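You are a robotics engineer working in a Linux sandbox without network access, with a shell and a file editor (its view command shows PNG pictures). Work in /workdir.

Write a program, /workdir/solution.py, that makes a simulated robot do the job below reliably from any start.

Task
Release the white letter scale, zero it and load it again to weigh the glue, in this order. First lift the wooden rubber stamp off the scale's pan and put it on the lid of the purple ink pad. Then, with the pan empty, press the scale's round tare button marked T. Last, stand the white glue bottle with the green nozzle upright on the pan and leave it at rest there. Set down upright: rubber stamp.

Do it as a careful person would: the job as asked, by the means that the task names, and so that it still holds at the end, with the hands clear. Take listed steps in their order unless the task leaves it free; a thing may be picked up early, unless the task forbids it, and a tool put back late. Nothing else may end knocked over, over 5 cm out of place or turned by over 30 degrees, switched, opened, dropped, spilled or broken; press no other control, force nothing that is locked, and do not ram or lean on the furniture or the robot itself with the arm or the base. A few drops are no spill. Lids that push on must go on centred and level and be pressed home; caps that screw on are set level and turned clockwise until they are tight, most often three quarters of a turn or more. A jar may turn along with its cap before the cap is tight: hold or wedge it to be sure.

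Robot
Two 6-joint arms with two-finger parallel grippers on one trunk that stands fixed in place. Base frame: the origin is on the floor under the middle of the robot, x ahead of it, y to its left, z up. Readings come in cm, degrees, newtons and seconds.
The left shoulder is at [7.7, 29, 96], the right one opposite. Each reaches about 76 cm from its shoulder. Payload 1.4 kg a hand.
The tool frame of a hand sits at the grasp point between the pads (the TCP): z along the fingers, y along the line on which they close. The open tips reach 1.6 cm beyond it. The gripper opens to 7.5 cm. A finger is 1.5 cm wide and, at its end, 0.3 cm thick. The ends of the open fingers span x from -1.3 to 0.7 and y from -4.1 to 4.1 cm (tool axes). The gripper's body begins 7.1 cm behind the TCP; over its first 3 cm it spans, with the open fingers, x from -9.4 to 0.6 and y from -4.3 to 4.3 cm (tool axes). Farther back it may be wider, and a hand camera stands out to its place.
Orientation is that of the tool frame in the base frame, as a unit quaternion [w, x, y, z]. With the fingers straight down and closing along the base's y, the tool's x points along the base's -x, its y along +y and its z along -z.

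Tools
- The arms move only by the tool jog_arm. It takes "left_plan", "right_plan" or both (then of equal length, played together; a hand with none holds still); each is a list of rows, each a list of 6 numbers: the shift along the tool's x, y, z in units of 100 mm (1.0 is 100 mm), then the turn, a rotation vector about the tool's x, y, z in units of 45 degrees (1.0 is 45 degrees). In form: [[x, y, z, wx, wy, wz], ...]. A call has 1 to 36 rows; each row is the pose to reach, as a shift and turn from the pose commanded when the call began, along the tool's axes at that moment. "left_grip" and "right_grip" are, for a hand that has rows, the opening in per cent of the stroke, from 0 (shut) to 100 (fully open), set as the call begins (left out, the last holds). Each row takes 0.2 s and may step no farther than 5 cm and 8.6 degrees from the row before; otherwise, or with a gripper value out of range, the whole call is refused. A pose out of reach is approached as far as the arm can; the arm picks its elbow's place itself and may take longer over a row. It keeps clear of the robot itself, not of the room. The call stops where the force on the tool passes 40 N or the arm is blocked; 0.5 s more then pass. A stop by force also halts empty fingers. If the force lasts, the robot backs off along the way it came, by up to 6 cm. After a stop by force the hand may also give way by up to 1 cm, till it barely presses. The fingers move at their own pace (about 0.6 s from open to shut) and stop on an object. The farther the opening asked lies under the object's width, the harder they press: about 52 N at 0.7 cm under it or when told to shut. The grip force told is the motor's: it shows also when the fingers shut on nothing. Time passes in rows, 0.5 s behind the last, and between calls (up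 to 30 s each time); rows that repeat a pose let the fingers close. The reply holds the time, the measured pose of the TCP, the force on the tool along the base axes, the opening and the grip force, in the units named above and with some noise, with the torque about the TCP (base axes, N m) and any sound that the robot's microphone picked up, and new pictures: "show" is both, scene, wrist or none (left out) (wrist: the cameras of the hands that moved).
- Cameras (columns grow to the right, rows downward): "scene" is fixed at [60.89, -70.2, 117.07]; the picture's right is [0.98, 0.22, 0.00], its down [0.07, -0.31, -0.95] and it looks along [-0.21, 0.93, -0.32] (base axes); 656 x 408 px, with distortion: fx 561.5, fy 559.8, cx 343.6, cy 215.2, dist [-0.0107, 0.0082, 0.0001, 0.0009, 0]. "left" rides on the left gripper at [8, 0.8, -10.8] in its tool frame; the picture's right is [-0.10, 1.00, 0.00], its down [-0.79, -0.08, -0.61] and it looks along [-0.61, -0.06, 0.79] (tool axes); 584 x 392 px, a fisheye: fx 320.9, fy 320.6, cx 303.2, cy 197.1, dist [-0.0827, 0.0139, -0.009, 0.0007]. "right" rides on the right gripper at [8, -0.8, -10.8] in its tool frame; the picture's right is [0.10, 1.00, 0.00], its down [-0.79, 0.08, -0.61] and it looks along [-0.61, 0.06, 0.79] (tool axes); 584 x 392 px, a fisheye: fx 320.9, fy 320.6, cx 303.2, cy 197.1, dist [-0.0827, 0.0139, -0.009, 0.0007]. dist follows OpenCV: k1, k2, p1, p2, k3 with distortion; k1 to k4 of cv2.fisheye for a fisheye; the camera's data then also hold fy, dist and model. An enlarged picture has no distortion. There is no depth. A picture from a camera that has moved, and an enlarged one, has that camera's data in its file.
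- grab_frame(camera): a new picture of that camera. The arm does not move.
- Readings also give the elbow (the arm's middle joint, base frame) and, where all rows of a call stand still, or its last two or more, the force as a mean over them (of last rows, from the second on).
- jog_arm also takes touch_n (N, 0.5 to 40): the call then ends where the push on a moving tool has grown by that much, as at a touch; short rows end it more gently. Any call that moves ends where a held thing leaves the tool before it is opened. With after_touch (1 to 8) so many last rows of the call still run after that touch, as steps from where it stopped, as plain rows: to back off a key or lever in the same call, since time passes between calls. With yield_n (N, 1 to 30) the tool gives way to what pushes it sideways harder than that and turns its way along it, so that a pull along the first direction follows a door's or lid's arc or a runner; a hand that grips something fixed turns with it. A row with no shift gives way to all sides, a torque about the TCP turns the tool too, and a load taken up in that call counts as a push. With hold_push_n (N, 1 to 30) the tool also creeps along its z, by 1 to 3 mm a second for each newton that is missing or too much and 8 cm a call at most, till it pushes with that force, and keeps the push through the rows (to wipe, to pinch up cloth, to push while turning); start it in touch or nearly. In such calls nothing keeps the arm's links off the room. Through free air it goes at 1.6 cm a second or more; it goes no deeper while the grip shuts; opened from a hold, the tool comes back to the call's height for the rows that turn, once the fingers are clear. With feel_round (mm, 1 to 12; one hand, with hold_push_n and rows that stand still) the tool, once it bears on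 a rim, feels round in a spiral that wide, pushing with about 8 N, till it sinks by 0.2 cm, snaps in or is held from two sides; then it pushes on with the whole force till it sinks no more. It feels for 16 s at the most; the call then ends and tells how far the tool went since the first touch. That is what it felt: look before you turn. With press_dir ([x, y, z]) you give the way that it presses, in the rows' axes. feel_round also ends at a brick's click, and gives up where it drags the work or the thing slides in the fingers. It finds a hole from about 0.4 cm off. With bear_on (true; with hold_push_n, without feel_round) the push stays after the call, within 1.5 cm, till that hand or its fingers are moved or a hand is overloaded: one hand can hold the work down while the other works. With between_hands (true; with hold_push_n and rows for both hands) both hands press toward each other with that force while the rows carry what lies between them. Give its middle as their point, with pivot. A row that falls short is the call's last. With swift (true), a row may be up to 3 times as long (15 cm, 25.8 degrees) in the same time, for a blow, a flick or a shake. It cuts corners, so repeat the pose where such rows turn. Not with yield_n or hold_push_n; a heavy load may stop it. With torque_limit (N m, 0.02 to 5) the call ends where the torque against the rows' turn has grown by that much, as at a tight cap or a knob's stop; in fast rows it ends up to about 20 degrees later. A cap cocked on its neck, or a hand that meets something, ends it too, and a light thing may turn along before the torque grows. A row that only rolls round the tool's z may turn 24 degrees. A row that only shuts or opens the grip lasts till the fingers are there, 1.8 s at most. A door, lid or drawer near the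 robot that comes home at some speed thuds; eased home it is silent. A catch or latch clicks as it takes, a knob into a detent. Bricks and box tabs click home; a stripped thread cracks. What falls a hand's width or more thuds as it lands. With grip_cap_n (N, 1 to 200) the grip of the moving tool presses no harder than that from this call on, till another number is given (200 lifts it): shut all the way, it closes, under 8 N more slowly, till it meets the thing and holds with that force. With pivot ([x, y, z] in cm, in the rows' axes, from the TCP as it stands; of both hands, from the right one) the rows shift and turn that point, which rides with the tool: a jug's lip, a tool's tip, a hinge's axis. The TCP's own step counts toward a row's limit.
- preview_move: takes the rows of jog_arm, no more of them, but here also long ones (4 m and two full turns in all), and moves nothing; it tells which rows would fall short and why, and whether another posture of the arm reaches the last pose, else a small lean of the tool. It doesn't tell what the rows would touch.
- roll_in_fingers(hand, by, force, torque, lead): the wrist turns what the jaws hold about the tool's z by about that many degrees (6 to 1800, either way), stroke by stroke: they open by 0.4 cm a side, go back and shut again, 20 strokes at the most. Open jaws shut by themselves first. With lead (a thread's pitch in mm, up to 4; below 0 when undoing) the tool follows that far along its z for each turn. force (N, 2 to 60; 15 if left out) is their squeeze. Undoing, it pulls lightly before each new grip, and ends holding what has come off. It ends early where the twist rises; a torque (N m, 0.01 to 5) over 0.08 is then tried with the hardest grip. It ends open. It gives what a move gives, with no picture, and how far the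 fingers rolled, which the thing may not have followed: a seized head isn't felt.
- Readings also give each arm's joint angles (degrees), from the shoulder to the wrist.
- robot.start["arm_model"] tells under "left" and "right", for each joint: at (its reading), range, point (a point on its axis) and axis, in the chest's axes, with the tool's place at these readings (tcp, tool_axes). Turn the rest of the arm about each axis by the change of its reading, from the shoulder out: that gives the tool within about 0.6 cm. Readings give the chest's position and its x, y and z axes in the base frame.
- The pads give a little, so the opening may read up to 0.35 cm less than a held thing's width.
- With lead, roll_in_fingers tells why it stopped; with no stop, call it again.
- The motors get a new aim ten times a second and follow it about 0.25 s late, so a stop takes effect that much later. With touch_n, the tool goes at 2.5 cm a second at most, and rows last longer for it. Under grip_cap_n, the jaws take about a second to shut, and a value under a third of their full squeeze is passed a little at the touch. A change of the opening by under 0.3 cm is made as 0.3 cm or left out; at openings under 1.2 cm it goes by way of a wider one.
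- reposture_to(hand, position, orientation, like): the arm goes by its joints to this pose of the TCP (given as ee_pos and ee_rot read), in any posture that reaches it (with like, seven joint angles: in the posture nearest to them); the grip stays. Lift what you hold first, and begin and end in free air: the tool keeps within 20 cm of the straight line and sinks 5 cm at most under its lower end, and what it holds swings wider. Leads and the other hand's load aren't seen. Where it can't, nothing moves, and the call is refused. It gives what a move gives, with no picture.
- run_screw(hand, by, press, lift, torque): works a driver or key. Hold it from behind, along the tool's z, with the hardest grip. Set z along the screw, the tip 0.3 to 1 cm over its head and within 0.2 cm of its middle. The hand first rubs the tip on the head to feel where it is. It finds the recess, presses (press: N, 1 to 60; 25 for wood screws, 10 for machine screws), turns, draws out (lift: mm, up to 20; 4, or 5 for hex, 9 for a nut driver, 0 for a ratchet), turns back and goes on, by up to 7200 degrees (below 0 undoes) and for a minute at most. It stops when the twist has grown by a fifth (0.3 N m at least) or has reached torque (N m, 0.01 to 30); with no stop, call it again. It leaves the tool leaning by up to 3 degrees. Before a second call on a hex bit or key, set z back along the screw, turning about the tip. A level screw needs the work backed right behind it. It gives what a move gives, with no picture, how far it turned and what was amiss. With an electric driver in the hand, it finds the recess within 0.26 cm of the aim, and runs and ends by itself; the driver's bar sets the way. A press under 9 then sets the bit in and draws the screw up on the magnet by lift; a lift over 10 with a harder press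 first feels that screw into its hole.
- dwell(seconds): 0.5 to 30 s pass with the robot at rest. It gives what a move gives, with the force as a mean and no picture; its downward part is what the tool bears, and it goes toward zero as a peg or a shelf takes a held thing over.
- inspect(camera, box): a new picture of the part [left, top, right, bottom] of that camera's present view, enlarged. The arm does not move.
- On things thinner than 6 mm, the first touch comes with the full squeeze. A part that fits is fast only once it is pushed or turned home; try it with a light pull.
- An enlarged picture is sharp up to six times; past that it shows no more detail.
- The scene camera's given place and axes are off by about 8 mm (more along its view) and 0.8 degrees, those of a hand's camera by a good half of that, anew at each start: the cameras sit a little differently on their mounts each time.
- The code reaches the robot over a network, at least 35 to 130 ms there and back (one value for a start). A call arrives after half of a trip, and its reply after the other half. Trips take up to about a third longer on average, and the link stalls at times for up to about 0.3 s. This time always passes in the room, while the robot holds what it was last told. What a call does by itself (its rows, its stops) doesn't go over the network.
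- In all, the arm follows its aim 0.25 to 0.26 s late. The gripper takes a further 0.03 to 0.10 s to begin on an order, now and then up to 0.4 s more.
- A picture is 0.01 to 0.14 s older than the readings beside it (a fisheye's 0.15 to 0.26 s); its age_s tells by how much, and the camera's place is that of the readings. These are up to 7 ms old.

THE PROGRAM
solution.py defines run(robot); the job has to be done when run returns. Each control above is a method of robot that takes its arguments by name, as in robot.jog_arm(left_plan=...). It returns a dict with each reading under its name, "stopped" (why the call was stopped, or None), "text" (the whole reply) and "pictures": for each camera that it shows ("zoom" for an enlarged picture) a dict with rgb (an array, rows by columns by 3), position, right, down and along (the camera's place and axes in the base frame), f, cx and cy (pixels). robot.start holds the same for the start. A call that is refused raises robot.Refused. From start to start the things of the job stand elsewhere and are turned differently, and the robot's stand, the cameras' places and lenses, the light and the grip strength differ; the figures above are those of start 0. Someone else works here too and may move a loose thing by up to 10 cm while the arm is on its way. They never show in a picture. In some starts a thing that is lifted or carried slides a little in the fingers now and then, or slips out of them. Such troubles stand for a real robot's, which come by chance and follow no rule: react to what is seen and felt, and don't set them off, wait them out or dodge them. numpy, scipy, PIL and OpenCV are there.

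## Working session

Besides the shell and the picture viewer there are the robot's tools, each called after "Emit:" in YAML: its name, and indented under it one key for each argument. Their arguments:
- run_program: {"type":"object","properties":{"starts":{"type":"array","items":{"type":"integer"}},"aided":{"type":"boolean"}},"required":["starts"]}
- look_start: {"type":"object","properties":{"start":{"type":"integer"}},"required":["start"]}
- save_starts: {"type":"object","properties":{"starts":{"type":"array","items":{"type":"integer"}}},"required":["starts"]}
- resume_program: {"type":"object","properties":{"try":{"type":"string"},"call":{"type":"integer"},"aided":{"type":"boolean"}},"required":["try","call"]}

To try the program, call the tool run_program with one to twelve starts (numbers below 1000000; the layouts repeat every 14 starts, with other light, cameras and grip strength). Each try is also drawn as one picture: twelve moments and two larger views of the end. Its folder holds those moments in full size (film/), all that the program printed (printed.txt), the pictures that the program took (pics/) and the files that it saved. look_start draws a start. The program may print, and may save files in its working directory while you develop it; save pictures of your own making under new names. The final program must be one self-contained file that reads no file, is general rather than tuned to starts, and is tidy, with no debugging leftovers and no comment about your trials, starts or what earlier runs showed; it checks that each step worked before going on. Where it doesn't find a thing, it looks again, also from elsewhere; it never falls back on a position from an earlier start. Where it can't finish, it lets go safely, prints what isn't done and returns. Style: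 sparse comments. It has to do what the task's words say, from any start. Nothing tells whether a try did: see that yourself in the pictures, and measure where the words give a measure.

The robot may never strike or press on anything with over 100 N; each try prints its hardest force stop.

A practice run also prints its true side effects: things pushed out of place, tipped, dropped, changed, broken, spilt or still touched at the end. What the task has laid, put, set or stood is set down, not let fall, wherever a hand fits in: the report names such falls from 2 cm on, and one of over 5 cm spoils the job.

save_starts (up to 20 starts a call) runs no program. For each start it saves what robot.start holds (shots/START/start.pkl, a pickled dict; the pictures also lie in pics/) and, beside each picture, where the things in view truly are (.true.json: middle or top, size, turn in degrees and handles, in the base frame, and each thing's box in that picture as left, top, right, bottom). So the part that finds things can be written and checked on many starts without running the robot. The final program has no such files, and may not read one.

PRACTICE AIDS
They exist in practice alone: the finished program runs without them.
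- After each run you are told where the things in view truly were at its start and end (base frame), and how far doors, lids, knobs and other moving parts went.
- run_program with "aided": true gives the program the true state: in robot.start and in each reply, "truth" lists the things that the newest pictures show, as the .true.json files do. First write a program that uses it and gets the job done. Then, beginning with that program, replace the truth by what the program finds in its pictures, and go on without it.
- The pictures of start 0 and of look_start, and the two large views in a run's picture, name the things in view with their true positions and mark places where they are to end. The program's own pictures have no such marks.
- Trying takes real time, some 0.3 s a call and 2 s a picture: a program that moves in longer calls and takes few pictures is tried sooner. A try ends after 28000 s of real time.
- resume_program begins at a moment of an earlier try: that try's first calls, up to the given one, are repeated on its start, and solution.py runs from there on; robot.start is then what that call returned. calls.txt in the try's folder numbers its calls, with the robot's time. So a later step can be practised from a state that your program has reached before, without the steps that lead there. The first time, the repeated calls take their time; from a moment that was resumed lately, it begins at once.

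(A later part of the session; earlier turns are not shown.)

View /workdir/runs/022_start3000/film.png

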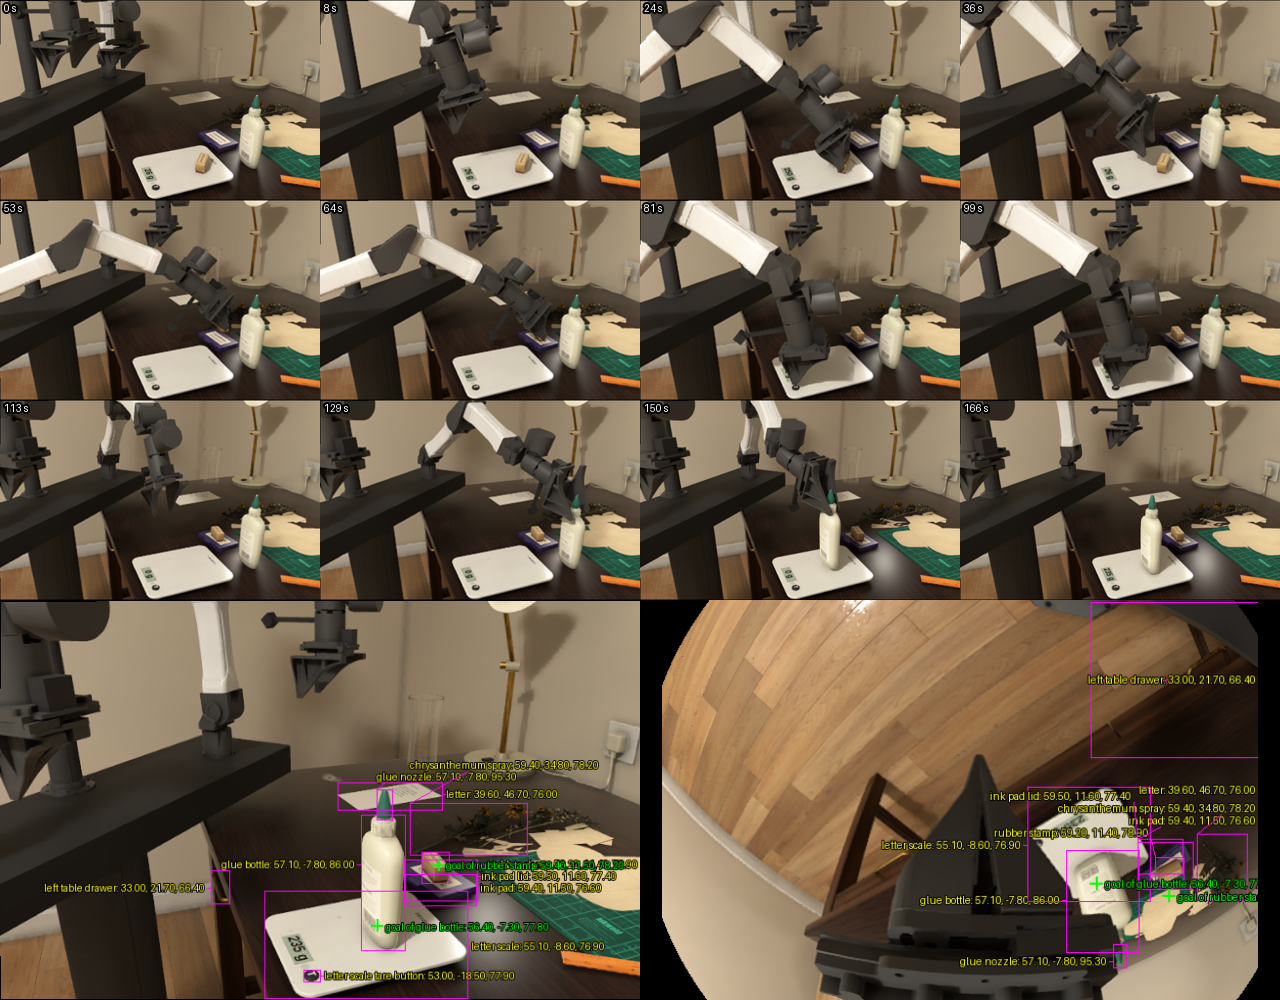

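```bash
cd /workdir; cut -c1-200 runs/022_start3000/calls.txt | sed -n 1,125p; for s in runs/022_start30*; do echo $s $(grep -ci click $s/calls.txt) $(grep -ci "left the tool" $s/calls.txt) $(grep -ci thud $s/calls.txt); done
```

```text
1 0.2 s grab_frame
2 1.8 s grab_frame
3 5.1 s jog_arm
4 6.1 s jog_arm
5 8.3 s jog_arm
6 8.6 s grab_frame
7 8.7 s inspect
8 9.9 s jog_arm
9 10.2 s grab_frame
10 10.3 s inspect
11 11.5 s jog_arm
12 13.1 s jog_arm
13 13.4 s grab_frame
14 15.1 s jog_arm
15 15.9 s jog_arm
16 16.2 s grab_frame
17 17.5 s jog_arm
18 18.3 s jog_arm
19 18.6 s grab_frame
20 19.6 s jog_arm
21 20.3 s jog_arm
22 22.1 s jog_arm
23 23.1 s jog_arm
24 24.1 s jog_arm
25 25.1 s jog_arm
26 26.6 s jog_arm
27 28.0 s jog_arm
28 30.0 s jog_arm
29 30.3 s grab_frame
30 31.4 s dwell
31 31.4 s grab_frame
32 33.1 s jog_arm
33 34.0 s jog_arm
34 34.4 s grab_frame
35 35.9 s jog_arm
36 36.7 s jog_arm
37 37.0 s grab_frame
38 38.4 s jog_arm
39 38.6 s grab_frame
40 39.6 s jog_arm
41 40.4 s jog_arm
42 41.2 s jog_arm
43 43.0 s jog_arm
44 43.8 s jog_arm
45 44.1 s grab_frame
46 45.1 s jog_arm
47 45.5 s grab_frame
48 47.2 s jog_arm
49 47.6 s grab_frame
50 49.1 s jog_arm
51 49.5 s grab_frame
52 51.1 s jog_arm
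53 51.4 s grab_frame
54 53.0 s jog_arm
55 53.4 s grab_frame
56 54.4 s jog_arm
57 54.8 s grab_frame
58 56.0 s jog_arm
59 56.3 s grab_frame
60 57.3 s jog_arm
61 57.6 s grab_frame
62 58.7 s dwell
63 58.7 s grab_frame
64 59.0 s grab_frame
65 60.2 s jog_arm
66 61.5 s jog_arm
67 62.5 s jog_arm
68 63.4 s jog_arm
69 64.4 s jog_arm
70 65.4 s jog_arm
71 66.5 s jog_arm
72 68.1 s jog_arm
73 70.3 s jog_arm
74 70.6 s grab_frame
75 71.7 s dwell
76 71.7 s grab_frame
77 73.4 s jog_arm
78 75.8 s jog_arm
79 76.1 s grab_frame
80 77.8 s jog_arm
81 78.1 s grab_frame
82 79.4 s jog_arm
83 79.8 s grab_frame
84 80.7 s jog_arm
85 81.5 s jog_arm
86 82.2 s jog_arm
87 83.0 s jog_arm
88 83.8 s jog_arm
89 85.7 s jog_arm
90 87.9 s jog_arm
91 89.1 s jog_arm
92 89.9 s jog_arm
93 90.2 s grab_frame
94 91.7 s jog_arm
95 92.5 s jog_arm
96 93.2 s jog_arm
97 94.0 s jog_arm
98 94.3 s grab_frame
99 95.4 s jog_arm
100 96.4 s jog_arm
101 96.7 s grab_frame
102 97.7 s jog_arm
103 98.5 s jog_arm
104 99.3 s jog_arm
105 100.1 s jog_arm
106 100.9 s jog_arm
107 102.1 s jog_arm
108 103.2 s jog_arm
109 105.0 s jog_arm
110 105.3 s grab_frame
111 105.7 s grab_frame
112 108.9 s jog_arm
113 109.9 s jog_arm
114 113.3 s jog_arm
115 113.6 s grab_frame
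116 113.7 s inspect
117 114.6 s jog_arm
118 114.9 s grab_frame
119 115.0 s inspect
120 117.1 s jog_arm
121 118.8 s jog_arm
122 119.2 s grab_frame
123 121.7 s jog_arm
124 122.5 s jog_arm
125 122.8 s grab_frame
runs/022_start3000 0 0 0
runs/022_start3001 0 0 0
runs/022_start3002 0 0 0
runs/022_start3003 0 0 0
runs/022_start3004 0 0 0
runs/022_start3005 0 0 0
runs/022_start3006 0 0 0
runs/022_start3007 0 0 0
runs/022_start3008 0 0 0
runs/022_start3009 0 0 0
runs/022_start3010 0 0 0
runs/022_start3011 0 0 0
```

```bash
cd /workdir; python - <<'E'
import glob
from PIL import Image, ImageDraw
ims=[]
for d in sorted(glob.glob('runs/022_start30*')):
    f=sorted(glob.glob(d+'/film/*.png'))[-1]
    im=Image.open(f).convert('RGB'); print(f,im.size)
    w,h=im.size
    im=im.crop((int(w*.25),int(h*.3),w,h)).resize((492,286)); ImageDraw.Draw(im).text((4,4),d[-4:],fill='yellow'); ims.append(im)
M=Image.new('RGB',(492*3,286*4))
for i,im in enumerate(ims): M.paste(im,(492*(i%3),286*(i//3)))
M.save('dev/ends022.png')
E
md5sum solution.py runs/022_start3000/solution.py
```

```text
runs/022_start3000/film/11_166s.png (640, 400)
runs/022_start3001/film/11_146s.png (640, 400)
runs/022_start3002/film/11_125s.png (640, 400)
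runs/022_start3003/film/11_132s.png (640, 400)
runs/022_start3004/film/11_130s.png (640, 400)
runs/022_start3005/film/11_116s.png (640, 400)
runs/022_start3006/film/11_135s.png (640, 400)
runs/022_start3007/film/11_136s.png (640, 400)
runs/022_start3008/film/11_122s.png (640, 400)
runs/022_start3009/film/11_135s.png (640, 400)
runs/022_start3010/film/11_123s.png (640, 400)
runs/022_start3011/film/11_115s.png (640, 400)
7e0a968b3c1190d646ce2d7d96a8745a  solution.py
7e0a968b3c1190d646ce2d7d96a8745a  runs/022_start3000/solution.py
```

View /workdir/dev/ends022.png

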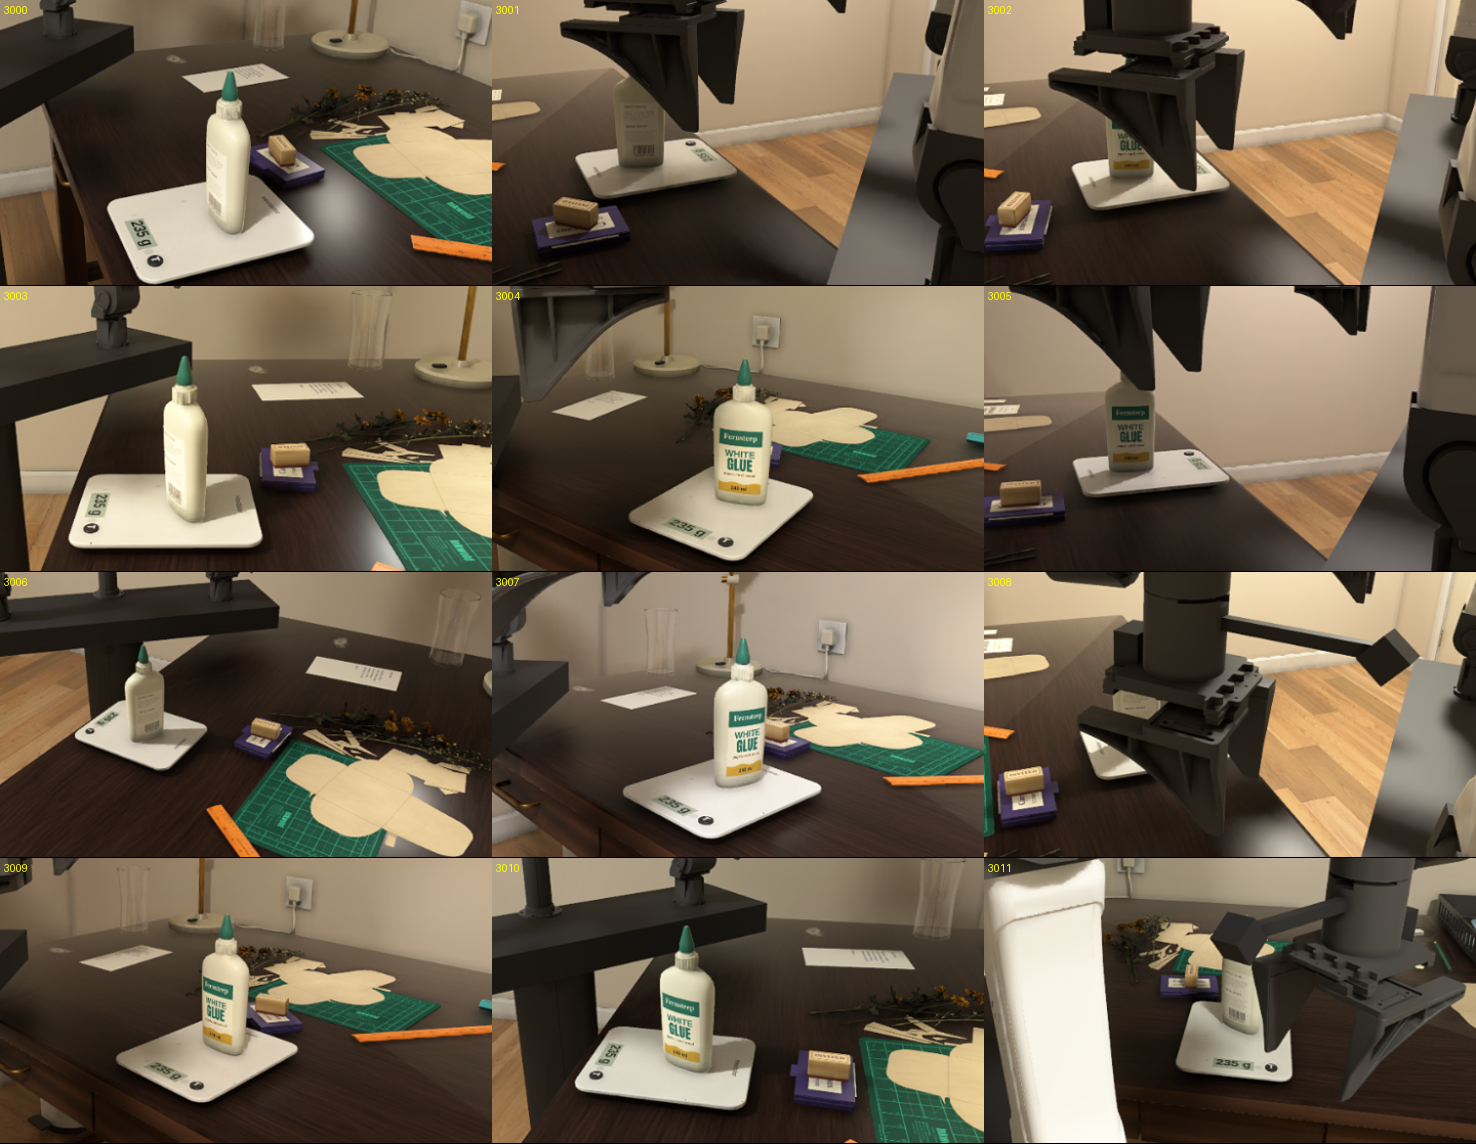

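Emit:
run_program:
  starts: [4104,4105,5112,5113,6120,6121,7134,7135,8148,8151,9167,9172]

```text
start 4104: the program ran to its end; ended at 119 s after 126 calls; force stops 0; side effects: none; picture: runs/023_start4104/film.png
truly, at the start (base frame, cm): rubber stamp middle [58.5, 1.9, 79.2], turned 134.0 degrees; ink pad middle [59.0, 16.4, 76.6], turned -61.0 degrees; letter scale tare button middle [49.4, -14.9, 77.9], slid to -0.0 (shut 0.0, open 0.2); glue bottle middle [70.7, -4.6, 84.2], turned 69.0 degrees; letter scale pan top [52.9, -3.7, 77.8], turned -45.0 degrees; letter scale middle [51.6, -4.9, 76.9], turned -45.0 degrees; left table drawer middle [29.5, 25.2, 66.4], slid to 0.0 (shut 0.0, open 31.0); ink pad lid middle [59.2, 16.4, 77.4], turned to -0.0 degrees (shut 0.0, open 125.0); long thin paper wedge middle [62.0, 29.5, 76.0], its own corners [[57.3, 28.0, 76.0], [57.9, 26.7, 76.0], [66.7, 31.5, 76.0], [66.3, 31.7, 76.0]], 100% lying open; long wide paper wedge middle [62.5, 30.9, 76.0], its own corners [[57.1, 30.0, 76.1], [57.2, 28.1, 76.0], [67.7, 32.6, 76.1], [57.1, 30.0, 76.1]], 100% lying open; letter middle [36.0, 50.2, 76.0], its own corners [[25.3, 45.5, 76.0], [33.3, 38.8, 76.0], [46.8, 54.9, 76.0], [38.8, 61.6, 76.0]], 100% lying open; glue nozzle middle [70.7, -4.6, 93.5], turned to 0.0 degrees (shut 0.0, open 180.0); paper strip middle [61.5, 35.5, 76.0], its own corners [[58.9, 35.3, 76.0], [63.7, 34.3, 76.0], [64.1, 36.0, 76.0], [59.2, 36.5, 76.0]], 100% lying open; paper strip middle [63.4, 32.9, 76.0], its own corners [[61.4, 30.9, 76.0], [61.4, 30.9, 76.0], [65.1, 34.6, 76.0], [63.4, 33.9, 76.0]], 100% lying open
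truly, at the end (base frame, cm): rubber stamp middle [59.3, 16.4, 78.9], turned 134.0 degrees; ink pad middle [59.0, 16.4, 76.6], turned -61.0 degrees; letter scale tare button middle [49.4, -14.9, 77.9], slid to -0.0 (shut 0.0, open 0.2); glue bottle middle [53.2, -3.3, 86.0], turned 59.0 degrees; letter scale pan top [52.9, -3.7, 77.8], turned -45.0 degrees; letter middle [36.0, 50.2, 76.0], its own corners [[25.3, 45.5, 76.0], [33.3, 38.8, 76.0], [46.8, 54.9, 76.0], [38.8, 61.6, 76.0]], 100% lying open; glue nozzle middle [53.2, -3.3, 95.3], turned to 0.0 degrees (shut 0.0, open 180.0); left table drawer middle [29.5, 25.2, 66.4], slid to 0.0 (shut 0.0, open 31.0); letter scale middle [51.6, -4.9, 76.9], turned -45.0 degrees; chrysanthemum spray middle [55.9, 38.3, 78.2], turned -45.0 degrees; long wide paper wedge middle [62.5, 30.9, 76.0], its own corners [[57.1, 30.0, 76.1], [57.2, 28.1, 76.0], [67.7, 32.6, 76.1], [57.1, 30.0, 76.1]], 100% lying open; long thin paper wedge middle [62.0, 29.5, 76.0], its own corners [[57.3, 28.0, 76.0], [57.9, 26.7, 76.0], [66.7, 31.5, 76.0], [66.3, 31.7, 76.0]], 100% lying open; paper strip middle [61.5, 35.5, 76.0], its own corners [[58.9, 35.3, 76.0], [63.7, 34.3, 76.0], [64.1, 36.0, 76.0], [59.2, 36.5, 76.0]], 100% lying open; paper scrap middle [62.7, 33.4, 76.0], its own corners [[61.9, 33.1, 76.0], [62.0, 31.9, 76.0], [63.4, 34.1, 76.0], [63.4, 34.2, 76.0]], 100% lying open
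truly, parts that move: letter scale tare button slides from 0 (shut) to 2 (open) mm: -0 at the start, -0 to 2 on the way, -0 at the end; left table drawer slides from 0 (shut) to 310 (open) mm: 0 at the start, 0 to 0 on the way, 0 at the end; ink pad lid turns from 0 (shut) to 125 (open) degrees: -0 at the start, -0 to -0 on the way, -0 at the end; glue nozzle turns from 0 (shut) to 180 (open) degrees: 0 at the start, 0 to 0 on the way, 0 at the end; right table drawer slides from 0 (shut) to 310 (open) mm: 0 at the start, 0 to 0 on the way, 0 at the end
Setback: the bottle has moved.
Done.

start 4105: the program ran to its end; ended at 143 s after 134 calls; force stops 0; side effects: none; picture: runs/023_start4105/film.png
truly, at the start (base frame, cm): rubber stamp middle [53.0, -4.6, 79.2], turned 133.0 degrees; ink pad middle [41.6, 22.9, 76.6], turned -39.0 degrees; letter scale tare button middle [45.9, -11.4, 77.9], slid to -0.0 (shut 0.0, open 0.2); glue bottle middle [62.6, 5.9, 84.2], turned 153.0 degrees; letter scale pan top [49.4, -0.1, 77.8], turned -45.0 degrees; ink pad lid middle [41.7, 23.0, 77.4], turned to -0.0 degrees (shut 0.0, open 125.0); letter scale middle [48.1, -1.4, 76.9], turned -45.0 degrees; glue nozzle middle [62.7, 5.9, 93.5], turned to 0.0 degrees (shut 0.0, open 180.0); left table drawer middle [25.9, 28.8, 66.4], slid to 0.0 (shut 0.0, open 31.0); long thin paper wedge middle [58.5, 33.0, 76.0], its own corners [[53.8, 31.5, 76.0], [54.4, 30.2, 76.0], [63.2, 35.0, 76.0], [62.7, 35.2, 76.0]], 100% lying open; long wide paper wedge middle [58.9, 34.4, 76.0], its own corners [[53.6, 33.5, 76.1], [53.7, 31.6, 76.0], [64.2, 36.2, 76.1], [53.6, 33.5, 76.1]], 100% lying open; paper strip middle [59.9, 36.5, 76.0], its own corners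 [[57.8, 34.4, 76.0], [57.8, 34.4, 76.0], [61.5, 38.1, 76.0], [59.9, 37.4, 76.0]], 100% lying open; paper strip middle [58.0, 39.0, 76.0], its own corners [[55.4, 38.8, 76.0], [60.2, 37.8, 76.0], [60.6, 39.5, 76.0], [55.7, 40.1, 76.0]], 100% lying open
truly, at the end (base frame, cm): rubber stamp middle [41.8, 23.4, 78.9], turned 130.0 degrees; ink pad middle [41.6, 22.9, 76.6], turned -39.0 degrees; letter scale tare button middle [45.9, -11.4, 77.9], slid to -0.0 (shut 0.0, open 0.2); glue bottle middle [50.2, 0.4, 86.0], turned 154.0 degrees; letter scale pan top [49.4, -0.1, 77.8], turned -45.0 degrees; ink pad lid middle [41.7, 23.0, 77.4], turned to -0.0 degrees (shut 0.0, open 125.0); letter middle [32.5, 53.7, 76.0], its own corners [[21.8, 49.1, 76.0], [29.8, 42.3, 76.0], [43.3, 58.4, 76.0], [35.3, 65.2, 76.0]], 100% lying open; left table drawer middle [25.9, 28.8, 66.4], slid to 0.0 (shut 0.0, open 31.0); long wide paper wedge middle [58.9, 34.4, 76.0], its own corners [[53.6, 33.5, 76.1], [53.7, 31.6, 76.0], [64.2, 36.2, 76.1], [53.6, 33.5, 76.1]], 100% lying open; long thin paper wedge middle [58.5, 33.0, 76.0], its own corners [[53.8, 31.5, 76.0], [54.4, 30.2, 76.0], [63.2, 35.0, 76.0], [62.7, 35.2, 76.0]], 100% lying open; glue nozzle middle [50.2, 0.4, 95.3], turned to 0.0 degrees (shut 0.0, open 180.0); chrysanthemum spray middle [52.4, 41.8, 78.2], turned -45.0 degrees; paper strip middle [58.0, 39.0, 76.0], its own corners [[55.4, 38.8, 76.0], [60.2, 37.8, 76.0], [60.6, 39.5, 76.0], [55.7, 40.1, 76.0]], 100% lying open; paper strip middle [59.9, 36.5, 76.0], its own corners [[57.8, 34.4, 76.0], [57.8, 34.4, 76.0], [61.5, 38.1, 76.0], [59.9, 37.4, 76.0]], 100% lying open; chrysanthemum spray middle [55.8, 41.3, 78.0], turned -45.0 degrees; short paper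 wedge middle [62.7, 39.4, 76.0], its own corners [[60.5, 39.0, 76.0], [60.4, 37.4, 76.1], [65.0, 40.6, 76.1], [60.5, 39.0, 76.0]], 100% lying open
truly, parts that move: letter scale tare button slides from 0 (shut) to 2 (open) mm: -0 at the start, -0 to 2 on the way, -0 at the end; ink pad lid turns from 0 (shut) to 125 (open) degrees: -0 at the start, -0 to -0 on the way, -0 at the end; glue nozzle turns from 0 (shut) to 180 (open) degrees: 0 at the start, 0 to 0 on the way, 0 at the end; left table drawer slides from 0 (shut) to 310 (open) mm: 0 at the start, 0 to 0 on the way, 0 at the end; right table drawer slides from 0 (shut) to 310 (open) mm: 0 at the start, 0 to 0 on the way, 0 at the end
Setback: the stamp has moved.
Done.

start 5112: the program ran to its end; ended at 212 s after 207 calls; force stops 0; side effects: none; picture: runs/023_start5112/film.png
truly, at the start (base frame, cm): rubber stamp middle [58.5, 1.9, 79.2], turned 134.0 degrees; ink pad middle [59.0, 16.4, 76.6], turned -61.0 degrees; letter scale tare button middle [49.4, -14.9, 77.9], slid to -0.0 (shut 0.0, open 0.2); glue bottle middle [70.7, -4.6, 84.2], turned 69.0 degrees; letter scale pan top [52.9, -3.7, 77.8], turned -45.0 degrees; letter scale middle [51.6, -4.9, 76.9], turned -45.0 degrees; left table drawer middle [29.5, 25.2, 66.4], slid to 0.0 (shut 0.0, open 31.0); ink pad lid middle [59.2, 16.4, 77.4], turned to -0.0 degrees (shut 0.0, open 125.0); long thin paper wedge middle [62.0, 29.5, 76.0], its own corners [[57.3, 28.0, 76.0], [57.9, 26.7, 76.0], [66.7, 31.5, 76.0], [66.3, 31.7, 76.0]], 100% lying open; long wide paper wedge middle [62.5, 30.9, 76.0], its own corners [[57.1, 30.0, 76.1], [57.2, 28.1, 76.0], [67.7, 32.6, 76.1], [57.1, 30.0, 76.1]], 100%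 lying open; glue nozzle middle [70.7, -4.6, 93.5], turned to 0.0 degrees (shut 0.0, open 180.0); letter middle [36.0, 50.2, 76.0], its own corners [[25.3, 45.5, 76.0], [33.3, 38.8, 76.0], [46.8, 54.9, 76.0], [38.8, 61.6, 76.0]], 100% lying open; paper strip middle [63.4, 32.9, 76.0], its own corners [[61.4, 30.9, 76.0], [61.4, 30.9, 76.0], [65.1, 34.6, 76.0], [63.4, 33.9, 76.0]], 100% lying open; paper strip middle [61.5, 35.5, 76.0], its own corners [[58.9, 35.3, 76.0], [63.7, 34.3, 76.0], [64.1, 36.0, 76.0], [59.2, 36.5, 76.0]], 100% lying open
truly, at the end (base frame, cm): rubber stamp middle [58.5, 2.0, 79.2], turned 134.0 degrees; ink pad middle [59.0, 16.4, 76.6], turned -61.0 degrees; letter scale tare button middle [49.4, -14.9, 77.9], slid to -0.0 (shut 0.0, open 0.2); glue bottle middle [70.7, -4.6, 84.2], turned 69.0 degrees; letter scale pan top [52.9, -3.6, 77.8], turned -45.0 degrees; letter middle [36.0, 50.2, 76.0], its own corners [[25.3, 45.5, 76.0], [33.3, 38.8, 76.0], [46.8, 54.9, 76.0], [38.8, 61.6, 76.0]], 100% lying open; left table drawer middle [29.5, 25.2, 66.4], slid to 0.0 (shut 0.0, open 31.0); chrysanthemum spray middle [55.9, 38.3, 78.2], turned -45.0 degrees; long wide paper wedge middle [62.5, 30.9, 76.0], its own corners [[57.1, 30.0, 76.1], [57.2, 28.1, 76.0], [67.7, 32.6, 76.1], [57.1, 30.0, 76.1]], 100% lying open; long thin paper wedge middle [62.0, 29.5, 76.0], its own corners [[57.3, 28.0, 76.0], [57.9, 26.7, 76.0], [66.7, 31.5, 76.0], [66.3, 31.7, 76.0]], 100% lying open; ink pad lid middle [59.2, 16.4, 77.4], turned to -0.0 degrees (shut 0.0, open 125.0); paper strip middle [61.5, 35.5, 76.0], its own corners [[58.9, 35.3, 76.0], [63.7, 34.3, 76.0], [64.1, 36.0, 76.0], [59.2, 36.5, 76.0]], 100% lying open; letter scale middle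 [51.6, -4.9, 76.9], turned -45.0 degrees; paper strip middle [63.4, 32.9, 76.0], its own corners [[61.4, 30.9, 76.0], [61.4, 30.9, 76.0], [65.1, 34.6, 76.0], [63.4, 33.9, 76.0]], 100% lying open
truly, parts that move: letter scale tare button slides from 0 (shut) to 2 (open) mm: -0 at the start, -0 to -0 on the way, -0 at the end; left table drawer slides from 0 (shut) to 310 (open) mm: 0 at the start, 0 to 0 on the way, 0 at the end; ink pad lid turns from 0 (shut) to 125 (open) degrees: -0 at the start, -0 to -0 on the way, -0 at the end; glue nozzle turns from 0 (shut) to 180 (open) degrees: 0 at the start, 0 to 0 on the way, 0 at the end; right table drawer slides from 0 (shut) to 310 (open) mm: 0 at the start, 0 to 0 on the way, 0 at the end
Setback: the left camera does not show the scale.
Setback: the left camera does not show the scale.
Setback: the left camera does not show the scale.
Setback: the left camera does not show the scale.
Setback: the left camera does not show the scale.
Setback: the left camera does not show the scale.
Setback: the left camera does not show the scale.
Setback: the left camera does not show the scale.
Setback: the left camera does not show the scale.
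Setback: the left camera does not show the scale.
Not done: put the stamp on the ink pad; press the tare button; stand the glue on the pan; leave both upright in their places.

start 5113: the program ran to its end; ended at 177 s after 172 calls; force stops 0; side effects: none; picture: runs/023_start5113/film.png
truly, at the start (base frame, cm): rubber stamp middle [53.0, -4.6, 79.2], turned 133.0 degrees; ink pad middle [41.6, 22.9, 76.6], turned -39.0 degrees; letter scale tare button middle [45.9, -11.4, 77.9], slid to -0.0 (shut 0.0, open 0.2); glue bottle middle [62.6, 5.9, 84.2], turned 153.0 degrees; letter scale pan top [49.4, -0.1, 77.8], turned -45.0 degrees; ink pad lid middle [41.7, 23.0, 77.4], turned to -0.0 degrees (shut 0.0, open 125.0); letter scale middle [48.1, -1.4, 76.9], turned -45.0 degrees; left table drawer middle [25.9, 28.8, 66.4], slid to 0.0 (shut 0.0, open 31.0); glue nozzle middle [62.7, 5.9, 93.5], turned to 0.0 degrees (shut 0.0, open 180.0); long thin paper wedge middle [58.5, 33.0, 76.0], its own corners [[53.8, 31.5, 76.0], [54.4, 30.2, 76.0], [63.2, 35.0, 76.0], [62.7, 35.2, 76.0]], 100% lying open; long wide paper wedge middle [58.9, 34.4, 76.0], its own corners [[53.6, 33.5, 76.1], [53.7, 31.6, 76.0], [64.2, 36.2, 76.1], [53.6, 33.5, 76.1]], 100% lying open; paper strip middle [59.9, 36.5, 76.0], its own corners [[57.8, 34.4, 76.0], [57.8, 34.4, 76.0], [61.5, 38.1, 76.0], [59.9, 37.4, 76.0]], 100% lying open; paper strip middle [58.0, 39.0, 76.0], its own corners [[55.4, 38.8, 76.0], [60.2, 37.8, 76.0], [60.6, 39.5, 76.0], [55.7, 40.1, 76.0]], 100% lying open; letter middle [32.5, 53.7, 76.0], its own corners [[21.8, 49.1, 76.0], [29.8, 42.3, 76.0], [43.3, 58.4, 76.0], [35.3, 65.2, 76.0]], 100% lying open
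truly, at the end (base frame, cm): rubber stamp middle [42.1, 23.0, 78.9], turned 139.0 degrees; ink pad middle [41.6, 22.9, 76.6], turned -39.0 degrees; letter scale tare button middle [45.9, -11.4, 77.9], slid to -0.0 (shut 0.0, open 0.2); glue bottle middle [50.2, 0.3, 86.0], turned 149.0 degrees; letter scale pan top [49.4, -0.1, 77.8], turned -45.0 degrees; ink pad lid middle [41.7, 23.0, 77.4], turned to -0.0 degrees (shut 0.0, open 125.0); letter middle [32.5, 53.7, 76.0], its own corners [[21.8, 49.1, 76.0], [29.8, 42.3, 76.0], [43.3, 58.4, 76.0], [35.3, 65.2, 76.0]], 100% lying open; left table drawer middle [25.9, 28.8, 66.4], slid to 0.0 (shut 0.0, open 31.0); glue nozzle middle [50.2, 0.3, 95.3], turned to 0.1 degrees (shut 0.0, open 180.0); long wide paper wedge middle [58.9, 34.4, 76.0], its own corners [[53.6, 33.5, 76.1], [53.7, 31.6, 76.0], [64.2, 36.2, 76.1], [53.6, 33.5, 76.1]], 100% lying open; long thin paper wedge middle [58.5, 33.0, 76.0], its own corners [[53.8, 31.5, 76.0], [54.4, 30.2, 76.0], [63.2, 35.0, 76.0], [62.7, 35.2, 76.0]], 100% lying open; chrysanthemum spray middle [52.4, 41.8, 78.2], turned -45.0 degrees; paper strip middle [58.0, 39.0, 76.0], its own corners [[55.4, 38.8, 76.0], [60.2, 37.8, 76.0], [60.6, 39.5, 76.0], [55.7, 40.1, 76.0]], 100% lying open; paper strip middle [59.9, 36.5, 76.0], its own corners [[57.8, 34.4, 76.0], [57.8, 34.4, 76.0], [61.5, 38.1, 76.0], [59.9, 37.4, 76.0]], 100% lying open; chrysanthemum spray middle [55.8, 41.3, 78.0], turned -45.0 degrees; letter scale middle [48.1, -1.4, 76.9], turned -45.0 degrees
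truly, parts that move: letter scale tare button slides from 0 (shut) to 2 (open) mm: -0 at the start, -0 to 2 on the way, -0 at the end; ink pad lid turns from 0 (shut) to 125 (open) degrees: -0 at the start, -0 to -0 on the way, -0 at the end; left table drawer slides from 0 (shut) to 310 (open) mm: 0 at the start, 0 to 0 on the way, 0 at the end; glue nozzle turns from 0 (shut) to 180 (open) degrees: 0 at the start, 0 to 0.1 on the way, 0.1 at the end; right table drawer slides from 0 (shut) to 310 (open) mm: 0 at the start, 0 to 0 on the way, 0 at the end
Setback: the bottle has slipped.
Setback: the bottle has slipped.
Done.

start 6120: the program ran to its end; ended at 123 s after 125 calls; force stops 0; side effects: none; picture: runs/023_start6120/film.png
truly, at the start (base frame, cm): rubber stamp middle [58.5, 1.9, 79.2], turned 134.0 degrees; ink pad middle [59.0, 16.3, 76.6], turned -61.0 degrees; letter scale tare button middle [49.4, -14.9, 77.9], slid to -0.0 (shut 0.0, open 0.2); glue bottle middle [70.7, -4.7, 84.2], turned 69.0 degrees; letter scale pan top [52.9, -3.7, 77.8], turned -45.0 degrees; letter scale middle [51.6, -4.9, 76.9], turned -45.0 degrees; left table drawer middle [29.5, 25.2, 66.4], slid to 0.0 (shut 0.0, open 31.0); ink pad lid middle [59.2, 16.4, 77.4], turned to -0.0 degrees (shut 0.0, open 125.0); glue nozzle middle [70.7, -4.7, 93.5], turned to 0.0 degrees (shut 0.0, open 180.0); long thin paper wedge middle [62.1, 29.4, 76.0], its own corners [[57.3, 28.0, 76.0], [57.9, 26.7, 76.0], [66.7, 31.4, 76.0], [66.3, 31.7, 76.0]], 100% lying open; long wide paper wedge middle [62.5, 30.8, 76.0], its own corners [[57.1, 30.0, 76.1], [57.2, 28.1, 76.0], [67.8, 32.6, 76.1], [57.1, 30.0, 76.1]], 100% lying open; letter middle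 [36.1, 50.2, 76.0], its own corners [[25.3, 45.5, 76.0], [33.3, 38.8, 76.0], [46.8, 54.9, 76.0], [38.8, 61.6, 76.0]], 100% lying open
truly, at the end (base frame, cm): rubber stamp middle [59.4, 16.4, 78.9], turned 136.0 degrees; ink pad middle [59.1, 16.3, 76.6], turned -61.0 degrees; letter scale tare button middle [49.4, -14.9, 77.9], slid to -0.0 (shut 0.0, open 0.2); glue bottle middle [53.8, -3.3, 86.0], turned 60.0 degrees; letter scale pan top [52.9, -3.7, 77.8], turned -45.0 degrees; letter middle [36.1, 50.2, 76.0], its own corners [[25.3, 45.5, 76.0], [33.3, 38.8, 76.0], [46.8, 54.9, 76.0], [38.8, 61.6, 76.0]], 100% lying open; left table drawer middle [29.5, 25.2, 66.4], slid to 0.0 (shut 0.0, open 31.0); glue nozzle middle [53.8, -3.3, 95.3], turned to 0.0 degrees (shut 0.0, open 180.0); chrysanthemum spray middle [55.9, 38.3, 78.2], turned -45.0 degrees; long wide paper wedge middle [62.5, 30.8, 76.0], its own corners [[57.1, 30.0, 76.1], [57.2, 28.1, 76.0], [67.8, 32.6, 76.1], [57.1, 30.0, 76.1]], 100% lying open; long thin paper wedge middle [62.1, 29.4, 76.0], its own corners [[57.3, 28.0, 76.0], [57.9, 26.7, 76.0], [66.7, 31.4, 76.0], [66.3, 31.7, 76.0]], 100% lying open; ink pad lid middle [59.2, 16.4, 77.4], turned to -0.0 degrees (shut 0.0, open 125.0); paper strip middle [61.5, 35.5, 76.0], its own corners [[58.9, 35.3, 76.0], [63.7, 34.3, 76.0], [64.1, 36.0, 76.0], [59.2, 36.5, 76.0]], 100% lying open; letter scale middle [51.6, -4.9, 76.9], turned -45.0 degrees; paper scrap middle [62.7, 33.3, 76.0], its own corners [[61.9, 33.1, 76.0], [62.0, 31.9, 76.0], [63.4, 34.1, 76.0], [63.4, 34.2, 76.0]], 100% lying open; paper strip middle [63.4, 32.9, 76.0], its own corners [[61.4, 30.9, 76.0], [61.4, 30.9, 76.0], [65.1, 34.5, 76.0], [63.4, 33.8, 76.0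]], 100% lying open
truly, parts that move: letter scale tare button slides from 0 (shut) to 2 (open) mm: -0 at the start, -0 to 2 on the way, -0 at the end; left table drawer slides from 0 (shut) to 310 (open) mm: 0 at the start, 0 to 0 on the way, 0 at the end; ink pad lid turns from 0 (shut) to 125 (open) degrees: -0 at the start, -0 to -0 on the way, -0 at the end; glue nozzle turns from 0 (shut) to 180 (open) degrees: 0 at the start, 0 to 0 on the way, 0 at the end; right table drawer slides from 0 (shut) to 310 (open) mm: 0 at the start, 0 to 0 on the way, 0 at the end
Done.

start 6121: the program ran to its end; ended at 116 s after 124 calls; force stops 0; side effects: none; picture: runs/023_start6121/film.png
truly, at the start (base frame, cm): rubber stamp middle [53.0, -4.6, 79.2], turned 133.0 degrees; ink pad middle [41.6, 22.9, 76.6], turned -39.0 degrees; letter scale tare button middle [45.9, -11.4, 77.9], slid to -0.0 (shut 0.0, open 0.2); glue bottle middle [62.6, 5.9, 84.2], turned 153.0 degrees; letter scale pan top [49.4, -0.1, 77.8], turned -45.0 degrees; ink pad lid middle [41.7, 23.0, 77.4], turned to -0.0 degrees (shut 0.0, open 125.0); letter scale middle [48.1, -1.4, 76.9], turned -45.0 degrees; left table drawer middle [25.9, 28.8, 66.4], slid to 0.0 (shut 0.0, open 31.0); glue nozzle middle [62.7, 5.9, 93.5], turned to 0.0 degrees (shut 0.0, open 180.0); long thin paper wedge middle [58.5, 33.0, 76.0], its own corners [[53.8, 31.5, 76.0], [54.4, 30.2, 76.0], [63.2, 35.0, 76.0], [62.7, 35.2, 76.0]], 100% lying open; long wide paper wedge middle [58.9, 34.4, 76.0], its own corners [[53.6, 33.5, 76.1], [53.7, 31.6, 76.0], [64.2, 36.2, 76.1], [53.6, 33.5, 76.1]], 100% lying open; paper strip middle [59.9, 36.5, 76.0], its own corners [[57.8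, 34.4, 76.0], [57.8, 34.4, 76.0], [61.5, 38.1, 76.0], [59.9, 37.4, 76.0]], 100% lying open; paper strip middle [58.0, 39.0, 76.0], its own corners [[55.4, 38.8, 76.0], [60.2, 37.8, 76.0], [60.6, 39.5, 76.0], [55.7, 40.1, 76.0]], 100% lying open; letter middle [32.5, 53.7, 76.0], its own corners [[21.8, 49.1, 76.0], [29.8, 42.3, 76.0], [43.3, 58.4, 76.0], [35.3, 65.2, 76.0]], 100% lying open
truly, at the end (base frame, cm): rubber stamp middle [42.3, 22.7, 78.9], turned 139.0 degrees; ink pad middle [41.6, 22.9, 76.6], turned -39.0 degrees; letter scale tare button middle [45.9, -11.4, 77.9], slid to -0.0 (shut 0.0, open 0.2); glue bottle middle [50.1, 0.1, 86.0], turned 154.0 degrees; letter scale pan top [49.4, -0.1, 77.8], turned -45.0 degrees; ink pad lid middle [41.7, 23.0, 77.4], turned to -0.0 degrees (shut 0.0, open 125.0); letter middle [32.5, 53.7, 76.0], its own corners [[21.8, 49.1, 76.0], [29.8, 42.3, 76.0], [43.3, 58.4, 76.0], [35.3, 65.2, 76.0]], 100% lying open; left table drawer middle [25.9, 28.8, 66.4], slid to 0.0 (shut 0.0, open 31.0); long wide paper wedge middle [58.9, 34.4, 76.0], its own corners [[53.6, 33.5, 76.1], [53.7, 31.6, 76.0], [64.2, 36.2, 76.1], [53.6, 33.5, 76.1]], 100% lying open; long thin paper wedge middle [58.5, 33.0, 76.0], its own corners [[53.8, 31.5, 76.0], [54.4, 30.2, 76.0], [63.2, 35.0, 76.0], [62.7, 35.2, 76.0]], 100% lying open; glue nozzle middle [50.1, 0.1, 95.3], turned to 0.0 degrees (shut 0.0, open 180.0); chrysanthemum spray middle [52.4, 41.8, 78.2], turned -45.0 degrees; paper strip middle [58.0, 39.0, 76.0], its own corners [[55.4, 38.8, 76.0], [60.2, 37.8, 76.0], [60.6, 39.5, 76.0], [55.7, 40.1, 76.0]], 100% lying open; paper strip middle [59.9, 36.5, 76.0], its own corners [[57.8, 34.4, 76.0], [57.8, 34.4, 76.0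], [61.5, 38.1, 76.0], [59.9, 37.4, 76.0]], 100% lying open; chrysanthemum spray middle [55.8, 41.3, 78.0], turned -45.0 degrees; short paper wedge middle [62.7, 39.4, 76.0], its own corners [[60.5, 39.0, 76.0], [60.4, 37.4, 76.1], [65.0, 40.6, 76.1], [60.5, 39.0, 76.0]], 100% lying open
truly, parts that move: letter scale tare button slides from 0 (shut) to 2 (open) mm: -0 at the start, -0 to 2 on the way, -0 at the end; ink pad lid turns from 0 (shut) to 125 (open) degrees: -0 at the start, -0 to -0 on the way, -0 at the end; left table drawer slides from 0 (shut) to 310 (open) mm: 0 at the start, 0 to 0 on the way, 0 at the end; glue nozzle turns from 0 (shut) to 180 (open) degrees: 0 at the start, 0 to 0 on the way, 0 at the end; right table drawer slides from 0 (shut) to 310 (open) mm: 0 at the start, 0 to 0 on the way, 0 at the end
Done.

start 7134: the program ran to its end; ended at 121 s after 125 calls; force stops 0; side effects: none; picture: runs/023_start7134/film.png
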